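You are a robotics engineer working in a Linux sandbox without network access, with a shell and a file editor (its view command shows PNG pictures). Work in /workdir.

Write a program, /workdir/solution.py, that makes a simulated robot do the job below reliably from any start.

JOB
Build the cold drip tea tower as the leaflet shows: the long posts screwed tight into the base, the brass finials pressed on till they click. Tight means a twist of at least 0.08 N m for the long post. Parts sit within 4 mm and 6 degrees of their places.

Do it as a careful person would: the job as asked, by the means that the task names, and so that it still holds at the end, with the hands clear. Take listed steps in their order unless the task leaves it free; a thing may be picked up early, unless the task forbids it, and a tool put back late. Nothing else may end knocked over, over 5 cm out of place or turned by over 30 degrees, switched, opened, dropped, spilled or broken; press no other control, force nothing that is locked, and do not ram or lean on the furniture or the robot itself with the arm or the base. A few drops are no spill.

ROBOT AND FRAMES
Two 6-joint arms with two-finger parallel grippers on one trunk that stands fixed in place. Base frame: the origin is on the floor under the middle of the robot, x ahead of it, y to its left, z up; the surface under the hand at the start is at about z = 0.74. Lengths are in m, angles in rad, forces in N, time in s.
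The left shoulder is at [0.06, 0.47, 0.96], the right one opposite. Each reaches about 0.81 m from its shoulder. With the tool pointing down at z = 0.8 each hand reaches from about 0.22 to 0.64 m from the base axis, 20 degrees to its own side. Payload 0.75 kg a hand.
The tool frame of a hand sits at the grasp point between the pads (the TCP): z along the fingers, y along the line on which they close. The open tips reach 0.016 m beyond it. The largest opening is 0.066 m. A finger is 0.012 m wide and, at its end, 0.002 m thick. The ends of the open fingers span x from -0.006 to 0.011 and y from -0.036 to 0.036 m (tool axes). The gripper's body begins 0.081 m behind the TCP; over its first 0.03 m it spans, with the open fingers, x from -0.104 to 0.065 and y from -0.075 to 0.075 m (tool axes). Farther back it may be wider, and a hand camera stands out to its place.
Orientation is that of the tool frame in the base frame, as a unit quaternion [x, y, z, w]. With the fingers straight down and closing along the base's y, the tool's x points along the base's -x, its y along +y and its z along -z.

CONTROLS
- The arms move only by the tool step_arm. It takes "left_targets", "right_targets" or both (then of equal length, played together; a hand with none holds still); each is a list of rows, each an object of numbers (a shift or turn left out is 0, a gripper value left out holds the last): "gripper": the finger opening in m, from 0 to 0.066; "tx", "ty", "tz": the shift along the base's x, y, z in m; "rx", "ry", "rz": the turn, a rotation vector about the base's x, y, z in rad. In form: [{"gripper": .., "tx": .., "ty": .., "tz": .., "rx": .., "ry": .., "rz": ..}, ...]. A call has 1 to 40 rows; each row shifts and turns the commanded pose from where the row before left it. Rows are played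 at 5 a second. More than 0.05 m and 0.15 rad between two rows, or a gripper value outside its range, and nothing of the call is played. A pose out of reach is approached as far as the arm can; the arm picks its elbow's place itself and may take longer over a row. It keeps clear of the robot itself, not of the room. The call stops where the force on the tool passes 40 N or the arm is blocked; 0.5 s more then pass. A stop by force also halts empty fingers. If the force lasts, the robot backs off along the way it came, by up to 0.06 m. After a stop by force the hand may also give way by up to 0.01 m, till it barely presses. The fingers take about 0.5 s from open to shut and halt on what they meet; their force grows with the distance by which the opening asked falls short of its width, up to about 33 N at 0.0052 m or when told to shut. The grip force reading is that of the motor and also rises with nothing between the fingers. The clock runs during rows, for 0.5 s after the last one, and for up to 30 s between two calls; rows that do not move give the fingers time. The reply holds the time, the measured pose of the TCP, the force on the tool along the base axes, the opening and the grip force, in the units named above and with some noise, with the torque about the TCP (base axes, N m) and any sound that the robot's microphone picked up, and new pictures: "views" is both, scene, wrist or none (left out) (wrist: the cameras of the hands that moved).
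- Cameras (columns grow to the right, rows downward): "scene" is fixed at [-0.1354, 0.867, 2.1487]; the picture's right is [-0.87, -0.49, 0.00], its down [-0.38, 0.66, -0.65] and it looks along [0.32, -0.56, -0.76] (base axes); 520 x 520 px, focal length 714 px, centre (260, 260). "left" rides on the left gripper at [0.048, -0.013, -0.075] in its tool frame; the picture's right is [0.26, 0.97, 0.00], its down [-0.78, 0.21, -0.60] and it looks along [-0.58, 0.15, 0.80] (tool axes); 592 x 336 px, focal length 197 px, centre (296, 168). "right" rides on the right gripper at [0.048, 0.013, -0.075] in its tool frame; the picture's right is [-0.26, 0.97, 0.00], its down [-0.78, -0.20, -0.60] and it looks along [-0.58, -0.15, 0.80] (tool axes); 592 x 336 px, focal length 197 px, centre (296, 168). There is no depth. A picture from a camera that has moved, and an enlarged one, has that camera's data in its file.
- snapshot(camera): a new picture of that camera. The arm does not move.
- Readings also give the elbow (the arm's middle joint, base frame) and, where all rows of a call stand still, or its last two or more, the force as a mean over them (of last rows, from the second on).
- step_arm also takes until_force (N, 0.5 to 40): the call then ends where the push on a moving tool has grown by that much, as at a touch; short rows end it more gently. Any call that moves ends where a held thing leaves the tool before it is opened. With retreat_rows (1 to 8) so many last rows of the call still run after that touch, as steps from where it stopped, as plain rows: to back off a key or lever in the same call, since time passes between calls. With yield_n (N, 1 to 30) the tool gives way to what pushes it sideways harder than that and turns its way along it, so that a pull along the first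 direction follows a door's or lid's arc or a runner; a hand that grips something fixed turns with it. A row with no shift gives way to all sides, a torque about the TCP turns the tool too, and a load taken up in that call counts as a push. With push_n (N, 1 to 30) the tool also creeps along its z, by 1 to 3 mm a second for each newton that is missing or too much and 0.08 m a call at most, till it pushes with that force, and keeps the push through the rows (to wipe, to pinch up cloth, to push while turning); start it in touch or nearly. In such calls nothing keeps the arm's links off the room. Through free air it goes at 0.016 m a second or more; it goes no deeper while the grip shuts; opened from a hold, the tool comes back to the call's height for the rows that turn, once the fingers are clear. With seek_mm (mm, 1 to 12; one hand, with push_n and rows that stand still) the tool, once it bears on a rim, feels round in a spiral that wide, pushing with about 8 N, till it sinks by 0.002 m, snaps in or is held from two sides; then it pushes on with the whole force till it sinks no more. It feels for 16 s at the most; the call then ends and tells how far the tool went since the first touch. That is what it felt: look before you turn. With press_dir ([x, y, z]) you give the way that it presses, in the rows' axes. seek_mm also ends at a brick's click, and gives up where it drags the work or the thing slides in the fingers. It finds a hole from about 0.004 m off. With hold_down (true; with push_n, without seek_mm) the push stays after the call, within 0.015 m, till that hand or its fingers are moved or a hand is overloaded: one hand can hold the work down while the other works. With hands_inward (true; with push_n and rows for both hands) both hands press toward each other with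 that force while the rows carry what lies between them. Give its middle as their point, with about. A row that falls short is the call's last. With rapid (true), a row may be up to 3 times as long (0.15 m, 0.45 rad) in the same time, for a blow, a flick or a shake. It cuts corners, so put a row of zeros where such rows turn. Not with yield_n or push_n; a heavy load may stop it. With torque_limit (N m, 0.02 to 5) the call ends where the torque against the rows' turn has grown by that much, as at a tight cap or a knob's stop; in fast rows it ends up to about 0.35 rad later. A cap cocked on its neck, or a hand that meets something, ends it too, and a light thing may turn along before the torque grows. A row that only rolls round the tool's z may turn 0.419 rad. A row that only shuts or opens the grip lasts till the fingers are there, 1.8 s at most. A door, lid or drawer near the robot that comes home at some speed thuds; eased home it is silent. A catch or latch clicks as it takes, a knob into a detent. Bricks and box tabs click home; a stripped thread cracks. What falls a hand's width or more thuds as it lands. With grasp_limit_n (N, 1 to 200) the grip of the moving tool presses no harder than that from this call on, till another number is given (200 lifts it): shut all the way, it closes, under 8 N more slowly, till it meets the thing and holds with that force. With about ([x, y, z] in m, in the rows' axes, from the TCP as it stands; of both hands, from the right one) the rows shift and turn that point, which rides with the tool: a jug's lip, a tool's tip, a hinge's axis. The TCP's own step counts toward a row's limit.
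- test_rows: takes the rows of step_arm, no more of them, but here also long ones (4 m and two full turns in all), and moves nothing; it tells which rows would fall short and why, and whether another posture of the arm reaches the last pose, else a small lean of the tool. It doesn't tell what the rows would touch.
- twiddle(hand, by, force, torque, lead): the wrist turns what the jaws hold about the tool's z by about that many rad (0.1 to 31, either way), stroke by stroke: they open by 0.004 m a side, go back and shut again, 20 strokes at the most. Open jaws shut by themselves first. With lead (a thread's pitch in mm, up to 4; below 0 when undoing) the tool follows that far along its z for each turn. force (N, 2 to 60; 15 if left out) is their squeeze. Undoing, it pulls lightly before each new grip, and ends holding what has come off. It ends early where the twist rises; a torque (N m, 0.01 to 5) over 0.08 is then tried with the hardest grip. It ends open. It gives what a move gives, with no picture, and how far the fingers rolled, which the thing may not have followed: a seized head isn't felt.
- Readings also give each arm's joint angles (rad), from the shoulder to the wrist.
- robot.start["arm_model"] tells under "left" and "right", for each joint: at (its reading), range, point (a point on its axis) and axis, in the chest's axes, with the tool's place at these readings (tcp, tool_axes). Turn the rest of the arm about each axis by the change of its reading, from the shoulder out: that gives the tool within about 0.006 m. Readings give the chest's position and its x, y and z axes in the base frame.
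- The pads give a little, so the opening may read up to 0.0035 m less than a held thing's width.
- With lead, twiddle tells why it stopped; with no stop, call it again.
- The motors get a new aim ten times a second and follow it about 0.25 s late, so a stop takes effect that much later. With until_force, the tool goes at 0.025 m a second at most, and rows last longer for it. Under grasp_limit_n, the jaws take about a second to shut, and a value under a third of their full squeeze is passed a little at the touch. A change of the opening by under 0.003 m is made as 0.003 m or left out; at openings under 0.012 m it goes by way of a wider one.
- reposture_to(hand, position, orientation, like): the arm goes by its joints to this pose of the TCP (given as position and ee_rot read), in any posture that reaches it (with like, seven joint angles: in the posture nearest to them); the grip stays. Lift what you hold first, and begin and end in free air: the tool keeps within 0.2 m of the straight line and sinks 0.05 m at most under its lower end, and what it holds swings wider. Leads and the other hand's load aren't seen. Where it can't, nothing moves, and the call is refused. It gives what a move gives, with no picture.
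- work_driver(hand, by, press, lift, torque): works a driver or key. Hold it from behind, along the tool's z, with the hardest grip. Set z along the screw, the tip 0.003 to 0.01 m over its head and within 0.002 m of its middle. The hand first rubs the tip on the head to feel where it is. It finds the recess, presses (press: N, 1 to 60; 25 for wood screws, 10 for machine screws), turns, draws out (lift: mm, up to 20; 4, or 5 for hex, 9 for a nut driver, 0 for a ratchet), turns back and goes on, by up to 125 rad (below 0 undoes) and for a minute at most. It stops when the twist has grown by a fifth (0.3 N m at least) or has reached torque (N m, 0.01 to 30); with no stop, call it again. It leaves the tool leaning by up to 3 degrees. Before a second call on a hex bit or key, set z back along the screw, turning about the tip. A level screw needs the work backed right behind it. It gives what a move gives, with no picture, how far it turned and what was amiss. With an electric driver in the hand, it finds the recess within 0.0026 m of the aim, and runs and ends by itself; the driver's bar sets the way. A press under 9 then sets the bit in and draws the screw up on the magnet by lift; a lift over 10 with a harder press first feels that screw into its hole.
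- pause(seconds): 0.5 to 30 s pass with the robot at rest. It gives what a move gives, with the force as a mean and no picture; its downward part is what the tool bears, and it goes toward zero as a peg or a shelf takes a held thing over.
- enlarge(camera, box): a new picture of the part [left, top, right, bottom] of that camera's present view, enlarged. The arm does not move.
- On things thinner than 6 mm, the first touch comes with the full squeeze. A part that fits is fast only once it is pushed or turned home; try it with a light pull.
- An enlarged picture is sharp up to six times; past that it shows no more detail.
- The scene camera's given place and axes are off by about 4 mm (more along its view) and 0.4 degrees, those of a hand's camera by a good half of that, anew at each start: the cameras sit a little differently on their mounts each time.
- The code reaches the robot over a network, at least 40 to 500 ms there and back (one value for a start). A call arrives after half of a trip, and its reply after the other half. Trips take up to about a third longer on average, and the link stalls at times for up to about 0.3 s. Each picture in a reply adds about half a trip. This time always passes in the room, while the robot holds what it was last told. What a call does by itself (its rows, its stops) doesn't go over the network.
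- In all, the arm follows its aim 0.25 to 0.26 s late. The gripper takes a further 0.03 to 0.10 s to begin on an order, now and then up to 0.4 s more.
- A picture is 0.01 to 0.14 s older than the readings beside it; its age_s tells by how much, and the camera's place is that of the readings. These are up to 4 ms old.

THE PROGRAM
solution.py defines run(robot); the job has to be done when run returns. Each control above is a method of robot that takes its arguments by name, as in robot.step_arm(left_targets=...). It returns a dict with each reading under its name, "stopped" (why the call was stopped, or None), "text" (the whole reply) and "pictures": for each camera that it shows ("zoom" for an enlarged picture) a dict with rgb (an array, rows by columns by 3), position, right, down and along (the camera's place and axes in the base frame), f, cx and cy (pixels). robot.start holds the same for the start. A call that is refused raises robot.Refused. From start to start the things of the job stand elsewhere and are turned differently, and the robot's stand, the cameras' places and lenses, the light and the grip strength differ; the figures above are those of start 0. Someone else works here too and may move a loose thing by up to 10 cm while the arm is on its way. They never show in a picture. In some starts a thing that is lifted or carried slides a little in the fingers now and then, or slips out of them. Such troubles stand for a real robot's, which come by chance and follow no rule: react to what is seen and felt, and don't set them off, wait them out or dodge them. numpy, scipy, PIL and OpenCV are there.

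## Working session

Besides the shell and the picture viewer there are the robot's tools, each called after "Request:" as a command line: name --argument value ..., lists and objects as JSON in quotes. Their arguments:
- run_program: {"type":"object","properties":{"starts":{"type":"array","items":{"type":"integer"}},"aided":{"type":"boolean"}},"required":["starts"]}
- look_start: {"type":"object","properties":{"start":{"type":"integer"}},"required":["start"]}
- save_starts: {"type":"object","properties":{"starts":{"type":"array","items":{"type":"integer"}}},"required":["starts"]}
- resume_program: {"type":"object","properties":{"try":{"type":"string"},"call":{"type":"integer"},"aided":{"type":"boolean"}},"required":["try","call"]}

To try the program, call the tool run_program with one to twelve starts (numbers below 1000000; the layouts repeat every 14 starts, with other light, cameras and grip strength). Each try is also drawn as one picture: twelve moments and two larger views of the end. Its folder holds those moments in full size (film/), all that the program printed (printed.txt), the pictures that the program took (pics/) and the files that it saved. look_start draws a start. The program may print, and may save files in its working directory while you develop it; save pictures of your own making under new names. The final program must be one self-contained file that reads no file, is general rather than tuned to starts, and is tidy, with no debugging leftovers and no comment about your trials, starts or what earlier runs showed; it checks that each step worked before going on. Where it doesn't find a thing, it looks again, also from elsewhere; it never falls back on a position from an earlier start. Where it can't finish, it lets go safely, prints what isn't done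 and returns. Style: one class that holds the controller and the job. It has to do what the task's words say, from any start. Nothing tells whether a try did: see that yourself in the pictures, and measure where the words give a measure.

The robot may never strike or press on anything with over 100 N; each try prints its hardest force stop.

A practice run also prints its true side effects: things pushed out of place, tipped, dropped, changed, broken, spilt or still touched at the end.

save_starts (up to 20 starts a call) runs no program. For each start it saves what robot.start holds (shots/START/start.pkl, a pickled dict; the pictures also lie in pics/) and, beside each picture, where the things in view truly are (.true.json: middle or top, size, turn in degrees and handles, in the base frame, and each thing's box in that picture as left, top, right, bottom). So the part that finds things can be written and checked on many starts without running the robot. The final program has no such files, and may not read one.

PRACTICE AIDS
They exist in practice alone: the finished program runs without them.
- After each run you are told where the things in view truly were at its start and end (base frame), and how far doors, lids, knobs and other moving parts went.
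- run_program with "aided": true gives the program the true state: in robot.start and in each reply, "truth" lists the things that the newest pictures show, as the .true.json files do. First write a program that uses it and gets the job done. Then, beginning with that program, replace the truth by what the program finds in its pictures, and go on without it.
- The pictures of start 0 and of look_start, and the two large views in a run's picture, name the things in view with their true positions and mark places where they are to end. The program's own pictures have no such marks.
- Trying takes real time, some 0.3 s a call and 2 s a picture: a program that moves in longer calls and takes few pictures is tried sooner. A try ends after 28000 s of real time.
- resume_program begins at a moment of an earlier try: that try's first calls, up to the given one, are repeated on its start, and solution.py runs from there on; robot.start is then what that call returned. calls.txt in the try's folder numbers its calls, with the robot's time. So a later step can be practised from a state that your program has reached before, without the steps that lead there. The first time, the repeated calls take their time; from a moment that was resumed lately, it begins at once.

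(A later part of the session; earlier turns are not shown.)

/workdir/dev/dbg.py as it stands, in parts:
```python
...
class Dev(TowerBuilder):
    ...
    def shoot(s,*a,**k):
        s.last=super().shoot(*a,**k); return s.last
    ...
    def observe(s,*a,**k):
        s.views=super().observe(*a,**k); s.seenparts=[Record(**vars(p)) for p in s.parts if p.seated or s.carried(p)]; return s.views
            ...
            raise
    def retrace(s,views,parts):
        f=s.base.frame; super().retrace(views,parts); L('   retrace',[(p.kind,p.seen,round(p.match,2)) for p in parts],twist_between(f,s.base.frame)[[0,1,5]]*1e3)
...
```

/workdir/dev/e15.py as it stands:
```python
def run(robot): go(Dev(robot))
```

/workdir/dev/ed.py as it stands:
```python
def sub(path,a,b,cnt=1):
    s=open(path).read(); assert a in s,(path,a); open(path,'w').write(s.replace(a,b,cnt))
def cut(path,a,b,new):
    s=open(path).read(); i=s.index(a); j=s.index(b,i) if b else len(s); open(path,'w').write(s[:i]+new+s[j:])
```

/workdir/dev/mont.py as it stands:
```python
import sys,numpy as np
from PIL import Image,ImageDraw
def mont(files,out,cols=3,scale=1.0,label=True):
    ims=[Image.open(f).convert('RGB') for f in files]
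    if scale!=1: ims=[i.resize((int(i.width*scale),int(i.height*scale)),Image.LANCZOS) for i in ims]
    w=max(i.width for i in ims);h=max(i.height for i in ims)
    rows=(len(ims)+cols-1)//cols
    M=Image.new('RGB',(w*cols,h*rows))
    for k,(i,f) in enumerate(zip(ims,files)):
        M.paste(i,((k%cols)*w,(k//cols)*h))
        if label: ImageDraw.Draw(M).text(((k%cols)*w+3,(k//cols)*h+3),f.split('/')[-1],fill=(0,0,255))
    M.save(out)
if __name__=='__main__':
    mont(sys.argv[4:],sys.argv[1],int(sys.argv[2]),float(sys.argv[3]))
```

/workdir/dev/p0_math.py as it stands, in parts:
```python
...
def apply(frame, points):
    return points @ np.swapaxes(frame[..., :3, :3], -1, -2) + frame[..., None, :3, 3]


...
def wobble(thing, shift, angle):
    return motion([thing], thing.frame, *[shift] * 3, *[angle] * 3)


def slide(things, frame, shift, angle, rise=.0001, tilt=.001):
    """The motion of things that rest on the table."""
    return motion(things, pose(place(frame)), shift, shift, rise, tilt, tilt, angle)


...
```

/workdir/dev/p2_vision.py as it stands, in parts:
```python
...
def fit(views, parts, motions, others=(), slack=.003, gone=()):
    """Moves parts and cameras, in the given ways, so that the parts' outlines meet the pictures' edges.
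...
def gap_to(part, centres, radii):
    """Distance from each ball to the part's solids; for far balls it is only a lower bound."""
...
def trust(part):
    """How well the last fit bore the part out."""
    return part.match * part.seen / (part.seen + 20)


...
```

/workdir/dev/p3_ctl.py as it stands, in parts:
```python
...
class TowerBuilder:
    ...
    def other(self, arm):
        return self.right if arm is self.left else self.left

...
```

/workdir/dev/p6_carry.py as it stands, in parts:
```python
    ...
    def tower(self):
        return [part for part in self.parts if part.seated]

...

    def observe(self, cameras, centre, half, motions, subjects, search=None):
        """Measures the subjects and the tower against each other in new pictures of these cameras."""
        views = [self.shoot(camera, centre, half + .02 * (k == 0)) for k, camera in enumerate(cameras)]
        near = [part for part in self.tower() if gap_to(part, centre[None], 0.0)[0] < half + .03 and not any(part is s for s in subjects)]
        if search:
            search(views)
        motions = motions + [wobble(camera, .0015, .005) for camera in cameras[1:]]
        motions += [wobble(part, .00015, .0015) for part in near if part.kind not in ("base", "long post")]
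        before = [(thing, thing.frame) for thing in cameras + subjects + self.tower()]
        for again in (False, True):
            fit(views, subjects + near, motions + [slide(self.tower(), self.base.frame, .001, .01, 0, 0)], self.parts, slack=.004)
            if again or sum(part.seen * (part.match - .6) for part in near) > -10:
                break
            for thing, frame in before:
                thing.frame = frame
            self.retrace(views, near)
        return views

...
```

```bash
cd /workdir; python3 dev/mont.py /tmp/m.png 2 1.2 runs/027_start33/d1145_0{69,70}* runs/027_start41/d*conflid* runs/027_start41/d*aimlid*; grep -A60 "plan globe" runs/027_start41/log.txt | cut -c1-120; cat /tmp/o1.txt /tmp/o2.txt
```

```text
== plan globe : globe [ 439.6 -393.8  749.9] right cost 1.8 tilt 0.72>0.72 cpu 0.9 t1780 final
   924 t1794 globe 90 1.00 [ 0.1 -0.5 -0.6  0.3 -1.6 -0. ] F [ 0.  -0.4 -0.3] w66.1
   926 t1796 globe 90 0.98 [ 0.2  0.1 -0.2 -1.4 -0.4 -0.6] F [0.6 0.8 1.7] w66.1
   930 t1803 globe 90 0.98 [-2.3 -0.6 -0.6 -6.6  0.4 -2.7] F [-2.3 -1.1  0.5] w66.1
   940 t1829 globe 140 0.94 [ -1.8   2.  -44.6  26.6   6.1  -0. ] F [ 0.3  0.1 -2.5] w47.6
   943 t1832 globe 129 0.91 [  0.4   1.2 -11.4  15.   -9.    0. ] F [ 3.5  5.1 -0.9] w47.6
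   946 t1834 globe 130 0.92 [-0.1  1.1 -6.  10.8 -6.9  0. ] F [ 3.   4.3 -0.9] w47.6
   947 t1837 globe 130 0.92 [3.4] F [ 3.7  4.2 -0.3] w47.6
   948 t1839 globe 130 0.92 [-0.] F [1.2 2.8 0.2] w47.6
   952 t1842 globe 173 0.97 [-0.1 -0.3  0.1 -1.6 -2.8  0. ] F [2.6 2.6 1. ] w65.5
   truth  globe [([0.433, 0.006, 1.025], -11.0, 0, [0.962, 1.088])] est mid [ 427.7    3.1 1024.9] z0 961.9 lean [ 2.8 -
   truth  base [([0.433, 0.006, 0.761], -91.0, 0, [0.75, 0.772])] est mid [427.7   2.9 760.8] z0 749.8 lean [ 2.8 -1.2]
CKPT 954 globe True cpu 189 wall 3203 mem 580 t 1842.3
== plan lid : lid [492.8 177.1 749.2] left cost 2.8 tilt 0.64>0.64 cpu 0.5 t1842 final
   959 t1852 lid 84 0.74 [-1.4 -1.2 -0.6  0.8 -0.2  0. ] F [1.6 2.2 0.3] w65.5
   962 t1855 lid 84 0.63 [ 0.   0.4 -0.2  0.3  1.   0.2] F [0.8 1.6 1.1] w65.5
   967 t1863 lid 84 0.63 [-0.5  1.  -1.1 -5.3 12.5  7.6] F [-1.7  1.1  0.7] w36.4
   977 t1889 lid 121 0.74 [ -3.6  -1.  -20.  -16.9   0.4   0. ] F [ 1.2 -0.9 -1. ] w18.2
   980 t1891 lid 125 0.74 [ -0.7   0.3 -11.9   1.6  -5.4   0. ] F [ 3.7 -5.   2.9] w18.2
   983 t1894 lid 124 0.77 [ 1.8 -2.  -5.8 -6.4 -6.9  0. ] F [-0.7  2.8 -1.8] w18.2
   986 t1896 lid 124 0.77 [ 1.2  2.3 -2.1  8.2  2.5 -0. ] F [ 3.8 -4.4  1.9] w18.2
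   989 t1899 lid 126 0.72 [ -0.7   0.  -13.6   0.3   0.4  -0. ] F [-2.5  4.  -3.4] w18.2
   992 t1901 lid 125 0.72 [-0.2 -0.  -8.1  1.9 -0.2  0. ] F [ 2.4 -4.3  1.5] w18.2
   995 t1904 lid 124 0.77 [-0.3  0.1 -4.9  0.8 -2.7  0. ] F [ 3.5 -4.   1.9] w18.2
   996 t1906 lid 124 0.77 [0.4] F [ 3.5 -4.2  1.6] w18.2
   1000 t1910 lid 145 0.86 [-0.2 -0.   0.3 -0.6 -0.3  0. ] F [ 2.9 -3.8  2.8] w35.3
   truth  lid [([0.433, 0.006, 1.096], -62.0, 0, [1.08, 1.111])] est mid [ 428.8    2.8 1095.2] z0 1079.7 lean [ 0.3 -0.
   truth  base [([0.433, 0.006, 0.761], -91.0, 0, [0.75, 0.772])] est mid [428.6   2.6 760.8] z0 749.8 lean [ 2.8 -1.2]
CKPT 1002 lid True cpu 193 wall 3260 mem 580 t 1910.2
```

View /tmp/m.png

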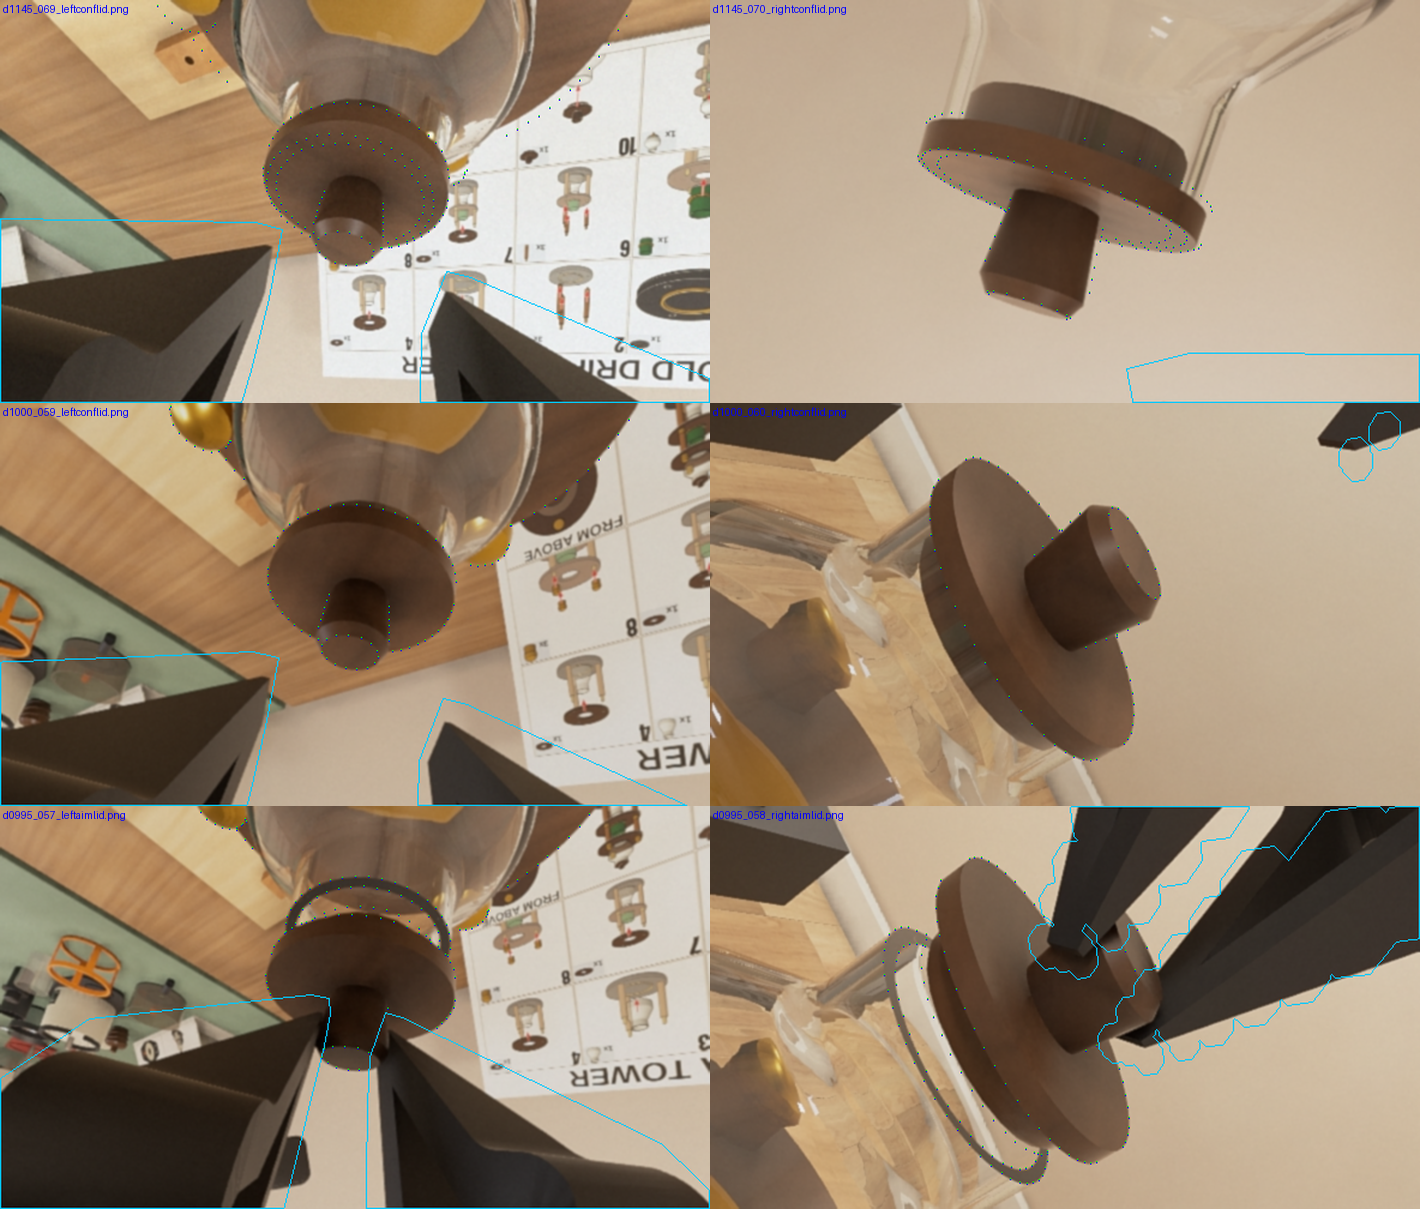

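```bash
cd /workdir/dev; cat /tmp/o1.txt /tmp/o2.txt; mkdir -p old/v6; cp p*.py dbg.py old/v6/; python3 - <<'E'
from ed import *
cut('p6_carry.py','    def observe(self','    def retrace','''    def observe(self, cameras, centre, half, motions, part, pivot=None):
        """Measures the part and the tower against each other in new pictures of these cameras.

        With a pivot, the frame of a grip, it also searches if the part has slid or swung there.
        """
        views = [self.shoot(camera, centre, half + .02 * (k == 0)) for k, camera in enumerate(cameras)]
        near = [other for other in self.tower() if other is not part and gap_to(other, centre[None], 0.0)[0] < half + .06]
        motions = motions + [wobble(camera, .0015, .005) for camera in cameras[1:]]
        motions += [wobble(other, .00015, .0015) for other in near if other.kind not in ("base", "long post")]
        things, expected = [*cameras, part, *self.tower()], [camera.frame for camera in cameras]

        def attempt(parts, slack):
            fit(views, parts, motions + [slide(self.tower(), self.base.frame, .001, .01, 0, 0)], self.parts, slack)
            return sum(each.seen * (each.match - .6) for each in parts)

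        start = remember(things)
        if attempt(near, .004) < -10:
            recall(start)
            self.retrace(views, near)
            attempt(near, .004)
        aligned, results = remember(things), []
        for guess in [part.frame] + (self.slips(views, part, pivot) if pivot is not None else []):
            recall(aligned)
            part.frame = guess
            attempt([part] + near, .003)
            if part.kind == "shelf" and self.find_holes(views, part, .35):
                attempt([part] + near, .003)
            results.append((trust(part) - .03 * len(results), remember(things)))
        recall(max(results, key=lambda result: result[0])[1])
        if trust(part) > .5:
            for camera, frame in zip(cameras, expected):
                camera.arm.drift = apply(camera.frame @ np.linalg.inv(frame), centre[None])[0] - centre
        return views

''')
E
grep -n "refine\|swung" p*.py
```

```text
p0_math.py:122:def swung(frame, axis_point, angles):
p6_carry.py:81:        With a pivot, the frame of a grip, it also searches if the part has slid or swung there.
p6_carry.py:131:        """Searches how far the part has slid and swung between the fingers."""
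p8_survey.py:21:    def refine(self, views, part, tilt):
p8_survey.py:27:            frames = swung(part.frame, place(part.frame), np.arange(-1.05, 1.05, .05))
p8_survey.py:38:            merit = self.refine(views, part, tilt) - .8 * tilt
p8_survey.py:230:                self.refine(views, part, 0)
p8_survey.py:242:        cups = [cup for cup in self.candidates("cup", pictures, BOARD[:2], 0, 3) if self.refine(pictures, cup, 0) > .45]
```

```bash
cd /workdir/dev; (timeout 500 python3 t_looks.py 027_start41 > /tmp/o3.txt 2>&1 &) ; timeout 500 python3 t_looks.py 027_start28 | cut -c1-190 | awk 'NR<25 || /^\(/'; cat /tmp/o3.txt /tmp/o1.txt /tmp/o2.txt| cut -c1-190
```

```text
254 held long post 122 0.99 [ -0.8  -1.1 -15.3  -1.1   0.1   0. ] | old 130 0.84 [ -0.8  -1.1 -12.6  -0.5   1.2   0. ] | bias [-0.9  1.  -0.6] [ 0.7 -0.1  1. ]
745 held shelf 93 0.82 [ -2.5   6.8 -24.7  -3.3  -6.   88.8] | old 95 0.64 [ -2.8   7.2 -24.7  -0.3  -6.1 -52.2] | bias [ 0.   0.1 -0.5] [-0.4 -0.  -1.7]
748 held shelf 137 0.80 [ -2.4  -2.  -11.9  -8.8  -4.3 136.7] | old 138 0.61 [ -1.4  -1.4 -12.7  -7.8   0.3 -14.7] | bias [ 0.5  0.3 -0.8] [-0.6 -0.2 -1.7]
751 held shelf 137 0.85 [ -2.   -1.8  -6.5 -11.2  -1.5 142.5] | old 144 0.63 [ -2.1  -1.9  -6.5 -11.5  -2.5 -18.1] | bias [ 0.6  0.5 -0.6] [-0.4 -0.7 -1.8]
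754 held shelf 138 0.86 [  0.5   0.1  -2.2  -8.1  -2.2 165. ] | old 146 0.64 [ 0.6  0.1 -2.3 -8.4 -3.5  5.9] | bias [ 0.7  0.4 -0.8] [-0.4 -0.7 -2. ]
759 held shelf 153 0.84 [  1.   -3.1  -1.4 -20.5 -11.2 150. ] | old 150 0.67 [  1.2  -3.1  -1.6 -20.6 -13.1  -8. ] | bias [ 0.8  0.3 -0.6] [-0.5 -0.8 -2.2]
762 held shelf 134 0.82 [ -1.9  -0.8 -12.8  -1.9   3.5 157.2] | old 139 0.61 [ -2.   -0.9 -12.6  -2.3   1.5  -0.8] | bias [ 1.1  0.5 -0.7] [-0.7 -0.5 -2.1]
765 held shelf 144 0.86 [  0.9  -0.7  -2.2  -2.4 -13.9 150.5] | old 148 0.63 [  1.   -0.7  -2.3  -2.2 -14.6  -4.9] | bias [ 0.7  0.4 -0.8] [-0.4 -0.8 -2.2]
768 held shelf 131 0.86 [  2.6   2.5 -13.7  -1.6   5.5 159.7] | old 137 0.63 [  2.5   2.4 -13.6  -1.6   3.3   3.1] | bias [ 0.6  0.2 -0.4] [-0.6 -0.6 -1.9]
771 held shelf 141 0.87 [ -2.8  -1.   -5.1  -2.6  -0.5 153.2] | old 144 0.66 [-2.8 -0.9 -5.2 -1.8 -1.6 -3.1] | bias [ 0.5  0.2 -0.8] [-0.5 -0.7 -2. ]
774 held shelf 142 0.87 [ -0.   -0.   -2.7   5.5 -13.5 157.7] | old 148 0.64 [  0.1  -0.   -2.7   5.1 -15.4  -5.9] | bias [ 0.5  0.4 -0.7] [-0.5 -0.9 -1.9]
779 held shelf 144 0.82 [  1.2  -2.9 -10.  -26.6 -17.  152.6] | old 146 0.58 [  2.4  -2.7 -11.2 -28.8 -10.5  -9.4] | bias [ 0.5  0.2 -0.5] [-0.5 -0.7 -2. ]
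782 held shelf 153 0.84 [ -3.4  -1.6  -0.9  -2.3 -10.3 158.8] | old 150 0.65 [ -3.7  -1.7  -0.8  -2.9 -10.7   0.3] | bias [ 0.6  0.3 -1. ] [-0.1 -0.7 -2.1]
785 held shelf 133 0.84 [  2.1   1.1 -13.4   2.3  -2.  159.7] | old 139 0.63 [  1.9   1.  -13.2   1.2  -4.4   3.7] | bias [ 0.8  0.2 -0.4] [-0.4 -0.6 -2.1]
788 held shelf 142 0.85 [  0.5   0.1  -6.   -4.5   5.6 152.5] | old 146 0.64 [ 0.6  0.1 -6.  -4.7  4.7 -1.5] | bias [ 0.5  0.2 -0.8] [-0.4 -0.7 -2. ]
793 held shelf 151 0.85 [  0.8  -4.6  -4.9 -15.9  -3.5 144.5] | old 151 0.66 [  0.7  -4.6  -4.9 -15.7  -4.3 -13.1] | bias [ 0.4  0.1 -0.5] [-0.7 -0.4 -1.8]
796 held shelf 155 0.86 [  0.4   1.   -0.9   9.8   9.5 160.1] | old 153 0.61 [ 0.7  1.1 -1.   9.6  8.4  3.8] | bias [ 0.5  0.4 -0.8] [-0.6 -0.7 -2. ]
799 held shelf 136 0.85 [ -2.5  -0.5 -12.5   0.6   3.6 155.2] | old 141 0.65 [ -3.   -0.8 -12.3  -0.6   1.8  -6.9] | bias [ 0.7  0.  -0.7] [-0.5 -0.6 -1.9]
802 held shelf 147 0.88 [ -0.9  -1.   -4.4  -3.9  -5.6 154.2] | old 150 0.66 [-0.9 -1.  -4.5 -4.  -6.  -1.7] | bias [ 0.6  0.2 -0.6] [-0.6 -0.9 -1.9]
813 held shelf 166 0.89 [  3.4   1.9 -27.1   1.6  -0.7 160. ] | old 174 0.63 [  3.2   1.9 -27.1   1.3  -0.9   3.2] | bias [ 0.5  0.  -0.6] [-1.1 -0.3 -0.8]
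816 held shelf 154 0.91 [  0.7  -0.3 -16.8  -9.6  13.  161.4] | old 169 0.63 [  1.   -0.4 -16.9 -10.2  11.9   1. ] | bias [ 0.7  0.1 -0.6] [-1.1 -0.1 -0.8]
819 held shelf 157 0.89 [  0.1  -0.  -13.8  -8.5  16.  162.2] | old 169 0.65 [  0.    0.  -13.9  -8.6  15.2   2. ] | bias [ 0.6  0.2 -0.7] [-0.9 -0.3 -0.9]
822 held shelf 172 0.88 [  0.5   0.2  -2.5  -9.7  11.8 160.6] | old 177 0.59 [ 0.4  0.2 -2.5 -9.4 10.6  1.5] | bias [ 0.7  0.3 -0.8] [-0.9 -0.4 -0.9]
827 held shelf 173 0.83 [  1.3  -4.9  -4.  -21.8   5.9 145.4] | old 175 0.58 [  1.2  -4.9  -3.9 -21.6   5.  -13.9] | bias [ 0.4  0.1 -0.6] [-0.8 -0.3 -0.8]
('held', 'long post') 15 old 0.96 new 0.97 cpu 0.26 min 0.84 0.93
('confirm', 'long post') 3 old 0.99 new 0.99 cpu 0.25 min 0.98 0.98
('held', 'flask') 4 old 0.90 new 0.89 cpu 0.45 min 0.82 0.79
('confirm', 'flask') 1 old 0.91 new 0.91 cpu 0.57 min 0.91 0.91
('held', 'shelf') 48 old 0.64 new 0.86 cpu 1.41 min 0.58 0.73
('confirm', 'shelf') 1 old 0.82 new 0.82 cpu 0.47 min 0.82 0.82
('held', 'glass') 4 old 0.66 new 0.65 cpu 0.43 min 0.63 0.62
('confirm', 'glass') 1 old 0.82 new 0.82 cpu 0.43 min 0.82 0.82
('held', 'short post') 12 old 0.85 new 0.85 cpu 1.53 min 0.76 0.76
('confirm', 'short post') 3 old 0.91 new 0.91 cpu 1.12 min 0.91 0.91
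868 held finial 39 0.79 [ -0.    0.3  -5.2 -15.2 -14.6   0. ] | old 36 0.89 [-0.   0.3 -5.  -7.9 -8.9  0. ] | bias [ 0.  -0.1  0.2] [ 0.4  0.8 -0.2]
899 held finial 40 0.88 [  0.7   0.4 -23.   -6.5   4.9   0. ] | old 39 0.77 [  1.   -0.1 -23.  -69.5 -33.8   0. ] | bias [-0.2  0.2 -0.3] [1.1 0.1 1.1]
('held', 'long post') 15 old 0.97 new 0.98 cpu 0.24 min 0.94 0.94
('confirm', 'long post') 3 old 0.98 new 0.98 cpu 0.26 min 0.98 0.97
('held', 'flask') 3 old 0.97 new 0.95 cpu 0.36 min 0.96 0.93
('confirm', 'flask') 1 old 0.96 new 0.96 cpu 0.39 min 0.96 0.96
('held', 'shelf') 11 old 0.82 new 0.83 cpu 1.19 min 0.74 0.77
('confirm', 'shelf') 2 old 0.82 new 0.82 cpu 1.08 min 0.81 0.81
('held', 'glass') 3 old 0.67 new 0.66 cpu 0.46 min 0.65 0.65
('confirm', 'glass') 1 old 0.86 new 0.86 cpu 0.61 min 0.86 0.86
('held', 'short post') 10 old 0.87 new 0.86 cpu 1.19 min 0.81 0.82
('confirm', 'short post') 3 old 0.92 new 0.92 cpu 1.26 min 0.91 0.91
('held', 'finial') 12 old 0.88 new 0.88 cpu 0.67 min 0.77 0.79
('confirm', 'finial') 3 old 0.84 new 0.86 cpu 0.42 min 0.81 0.83
('held', 'globe') 3 old 0.92 new 0.93 cpu 1.81 min 0.91 0.92
('confirm', 'globe') 1 old 0.97 new 0.97 cpu 1.07 min 0.97 0.97
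('held', 'lid') 7 old 0.75 new 0.74 cpu 0.32 min 0.72 0.70
('confirm', 'lid') 1 old 0.86 new 0.84 cpu 0.30 min 0.86 0.84
Setback: the right arm finds no free way.
Setback: the right arm finds no free way.
Setback: the right arm finds no free way.
Setback: the shelf does not go in.
Setback: the shelf does not go in.
END 909 RuntimeError('too many setbacks')
```

```bash
cd /workdir; grep -B3 -A32 "SETBACK 987" runs/027_start35/log.txt | cut -c1-150; grep -E "plan|CKPT|SETB" runs/027_start35/log.txt | tail -12 | cut -c1-150; head -20 runs/027_start37/log.txt; grep -E "plan|SETB" runs/027_start37/log.txt | cut -c1-150
```

```text
CKPT 982 finial True cpu 172 wall 3265 mem 605 t 1907.9
== plan finial : finial [601.9 256.8 748.9] left cost 0.4 tilt 0.24>0.24 cpu 1.7 t1908 final
   987 t1918 finial 39 0.00 [ 1.5 -3.   0.   0.   0.   0. ] F [-0.5  0.1  0.6] w35.4
!! SETBACK 987 t1918 finial the finial is not where it was
== plan finial : finial [550.1 223.5 749.2] left cost 0.3 tilt 0.32>0.32 cpu 0.6 t2228 final
   1106 t2236 finial 39 0.92 [-0.  -0.5 -1.   0.  -0.8  0. ] F [-0.5  0.2  0.2] w35.4
   1108 t2238 finial 39 0.95 [ 0.  -0.3 -0.5  0.3 -0.3  0.1] F [-0.3 -0.3  0.6] w35.4
   1110 t2243 finial 39 0.95 [-0.1 -0.1 -0.   4.7  7.3 -4.4] F [-2.7  1.4  0.8] w37.5
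   1119 t2268 finial 30 1.00 [  0.4  -0.6 -27.7  21.7  16.5  -0. ] F [-0.3  0.1 -0.9] w21.3
   1122 t2271 finial 27 1.00 [  0.2   0.3 -18.4   8.9   6.   -0. ] F [-1.6  2.3 -2.4] w21.3
   1125 t2273 finial 29 0.97 [  0.4  -0.5 -12.5  -3.1  -4.1   0. ] F [ 3.6 -3.   0.1] w21.3
   1128 t2276 finial 28 1.00 [ 0.2  0.1 -7.8  4.3 -2.   0. ] F [ 3.7 -2.   1. ] w21.3
   1131 t2278 finial 29 1.00 [ 0.2 -0.1 -4.3  5.7 -1.1  0. ] F [ 3.  -2.3 -0.1] w21.3
   1132 t2281 finial 29 1.00 [4.6] F [ 2.9 -2.8  0.4] w21.3
   1133 t2283 finial 29 1.00 [1.4] F [ 1.9 -1.9  2.8] w21.3
   1134 t2284 finial 29 1.00 [ 6.  -1.2  0.5 -0.7  1.2  8.3  0.8] F [1.  0.6 9.2] w21.3
   1135 t2286 finial 29 1.00 [11.  -2.7  0.5 -1.1  0.1 16.8  4.1] F [ 0.8  0.  13.8] w21.3
  [1136 step_arm] None ['heard: snap']
   1136 t2287 finial 29 1.00 [16.  -1.7  1.3 -2.1  0.  21.7  8.2] F [ 0.8  0.9 17. ] w21.3
   1141 t2292 finial 71 0.82 [-0.   0.2  0.2  1.6 22.3 -0. ] F [ 0.4  0.6 -2.4] w37.2
   truth  finial [([0.448, 0.118, 1.011], -145.0, 1, [0.998, 1.025])] est mid [ 445.4  121.5 1010.8] z0 997.8 lean [-22.3   1.6]
   truth  base [([0.483, 0.061, 0.761], -89.0, 0, [0.75, 0.772])] est mid [480.4  64.8 760.9] z0 749.9 lean [1.5 0.3]
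CKPT 1143 finial True cpu 239 wall 3561 mem 605 t 2291.9
!! SETBACK 1211 t2475 finial no way is found to bring the finial to its place
!! SETBACK 1214 t2480 finial no way is found to bring the finial to its place
!! SETBACK 1217 t2483 finial no way is found to bring the finial to its place
!! SETBACK 1220 t2486 finial no way is found to bring the finial to its place
!! SETBACK 1223 t2489 finial no way is found to bring the finial to its place
Traceback (most recent call last):
  File "solution.py", line 1942, in advance
    try: super().advance(step)
         ~~~~~~~~~~~~~~~^^^^^^
  File "solution.py", line 1551, in advance
    self.take(self.plan(step))
              ~~~~~~~~~^^^^^^
  File "solution.py", line 1938, in plan
== plan finial : finial [550.1 223.5 749.2] left cost 0.3 tilt 0.32>0.32 cpu 0.6 t2228 final
CKPT 1143 finial True cpu 239 wall 3561 mem 605 t 2291.9
!! SETBACK 1211 t2475 finial no way is found to bring the finial to its place
!! SETBACK 1214 t2480 finial no way is found to bring the finial to its place
!! SETBACK 1217 t2483 finial no way is found to bring the finial to its place
!! SETBACK 1220 t2486 finial no way is found to bring the finial to its place
!! SETBACK 1223 t2489 finial no way is found to bring the finial to its place
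    self.take(self.plan(step))
  File "solution.py", line 1938, in plan
    t=time.process_time(); g=super().plan(step); T=g.part.frame@g.tool; T2=g.goal@g.spin@g.tool
  File "solution.py", line 1519, in plan
CKPT 1223 fail t 2488.9
   base [487.   56.9 761. ] lean 0 3845 1.00
   shelf [393.3 262.4 766.6] lean 0 745 0.85
   shelf [573.6 361.1 766.6] lean 0 1552 0.81
   short post [521.  -93.2 802.3] lean 0 1580 0.92
   short post [ 520.6 -163.2  802.3] lean 0 1153 0.91
   short post [ 520.2 -233.2  802.2] lean 0 937 0.91
   long post [615.9 -93.8 835.7] lean 0 1447 0.93
   long post [ 615.6 -163.7  835.7] lean 0 1263 0.94
   long post [ 615.1 -233.7  835.8] lean 0 1069 0.93
   glass [ 594.7 -331.3  785.9] lean 0 0 0.00
   globe [ 449.6 -343.3  812.5] lean 0 0 0.00
   flask [ 320.8 -161.9  794.8] lean 0 0 0.00
   lid [322.9  40.7 765. ] lean 0 0 0.00
   finial [632.  101.  762.2] lean 0 0 0.00
   finial [458.  419.8 762.4] lean 0 0 0.00
  lost finial
   cup [ 400.6 -292.5  770.2] lean 0 556 0.79
CKPT 160 prepared cpu 210 wall 697 t 448.9
== plan long post : long post [ 615.1 -233.6  756.8] right cost 0.7 tilt 0.80>0.80 cpu 22.6 t559 final
   200 t591 long post 143 0.90 [ 1.9  2.4  0.4 -0.  -5.1 -0.8] F [-2.2  0.1 -0.1] w35.1
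== plan long post : long post [ 615.1 -233.6  756.8] right cost 0.7 tilt 0.80>0.80 cpu 22.6 t559 final
== plan long post : long post [ 615.7 -163.7  756.7] right cost 0.6 tilt 0.80>0.80 cpu 5.0 t882 final
!! SETBACK 404 t908 long post the left arm finds no free way
== plan long post : long post [616.  -93.8 756.7] right cost 0.4 tilt 0.64>0.64 cpu 1.1 t1176 final
== plan flask : flask [ 320.8 -161.9  749.8] left cost 2.3 tilt 0.56>0.56 cpu 1.3 t1413 final
== plan shelf : shelf [393.3 262.4 761.6] left cost 1.5 tilt 0.16>0.16 cpu 1.9 t1472 final
== plan glass : glass [ 594.7 -331.3  749.9] right cost 1.1 tilt 0.72>0.72 cpu 1.1 t1518 final
== plan short post : short post [ 520.6 -163.2  749.8] right cost 0.8 tilt 0.96>0.96 cpu 10.1 t1566 final
== plan short post : short post [ 520.2 -233.1  749.7] right cost 0.5 tilt 0.88>0.88 cpu 4.6 t1616 final
== plan short post : short post [521.1 -93.2 749.8] right cost 0.3 tilt 0.64>0.64 cpu 0.7 t1664 final
== plan shelf : shelf [573.6 361.1 761.6] left cost 1.6 tilt 0.40>0.40 cpu 0.9 t1703 final
== plan finial : finial [632.  101.  749.2] left cost 1.7 tilt 0.88>0.88 cpu 3.6 t1754 final
== plan finial : finial [458.  419.8 749.4] left cost 0.3 tilt 0.32>0.32 cpu 2.0 t1815 final
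!! SETBACK 1039 t1861 finial no way is found to bring the finial to its place
!! SETBACK 1042 t1864 finial no way is found to bring the finial to its place
!! SETBACK 1045 t1866 finial no way is found to bring the finial to its place
!! SETBACK 1048 t1868 finial no way is found to bring the finial to its place
!! SETBACK 1051 t1870 finial no way is found to bring the finial to its place
    self.take(self.plan(step))
  File "solution.py", line 1938, in plan
    t=time.process_time(); g=super().plan(step); T=g.part.frame@g.tool; T2=g.goal@g.spin@g.tool
  File "solution.py", line 1519, in plan
```

```bash
cd /workdir && ls dev && wc -l dev/p*.py dev/dbg.py dev/e15.py
```

```text
16:05 run 025 start12 built all up to finials (sound is reply['heard']=='snap' at 10-15 N). 8 parallel starts -> OOM (3.4 GB sandbox). Pad is z 0..16 of the tool. torque_limit useless (false stops, misses tight). Other hand holds base while screwing
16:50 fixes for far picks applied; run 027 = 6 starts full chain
a1.py
a10.py
a11.py
a12.py
a2.py
a3.py
a4.py
a5.py
a6.py
a7.py
a8.py
a9.py
dbg.py
dv.py
e1.py
e10.py
e11.py
e12.py
e13.py
e14.py
e15.py
e16.py
e17.py
e2.py
e3.py
e4.py
e5.py
e6.py
e7.py
e8.py
e9.py
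ed.py
kin.py
last.sh
lib0.py
log.txt
memmon.sh
mk.sh
mkp.sh
mon.sh
mont.py
offline.py
old
p0_math.py
p1_shapes.py
p2_vision.py
p3_ctl.py
p4_plan.py
p5_grasp.py
p6_carry.py
p7_job.py
p8_survey.py
pnp.py
rect.py
replay.py
repro.py
t_cal.py
t_close.py
t_crop.py
t_find.py
t_fitg.py
t_gap.py
t_globe.py
t_grasp.py
t_kin.py
t_kin2.py
t_looks.py
t_one.py
t_park.py
t_prof.py
t_r1.py
t_reg.py
t_shape.py
t_shape2.py
t_why.py
t_why9.py
tab.py
truths.pkl
vdata.py
   265 dev/p0_math.py
   139 dev/p1_shapes.py
   322 dev/p2_vision.py
   184 dev/p3_ctl.py
   142 dev/p4_plan.py
   130 dev/p5_grasp.py
   348 dev/p6_carry.py
   114 dev/p7_job.py
   243 dev/p8_survey.py
    61 dev/pnp.py
   123 dev/dbg.py
     1 dev/e15.py
  2072 total
```

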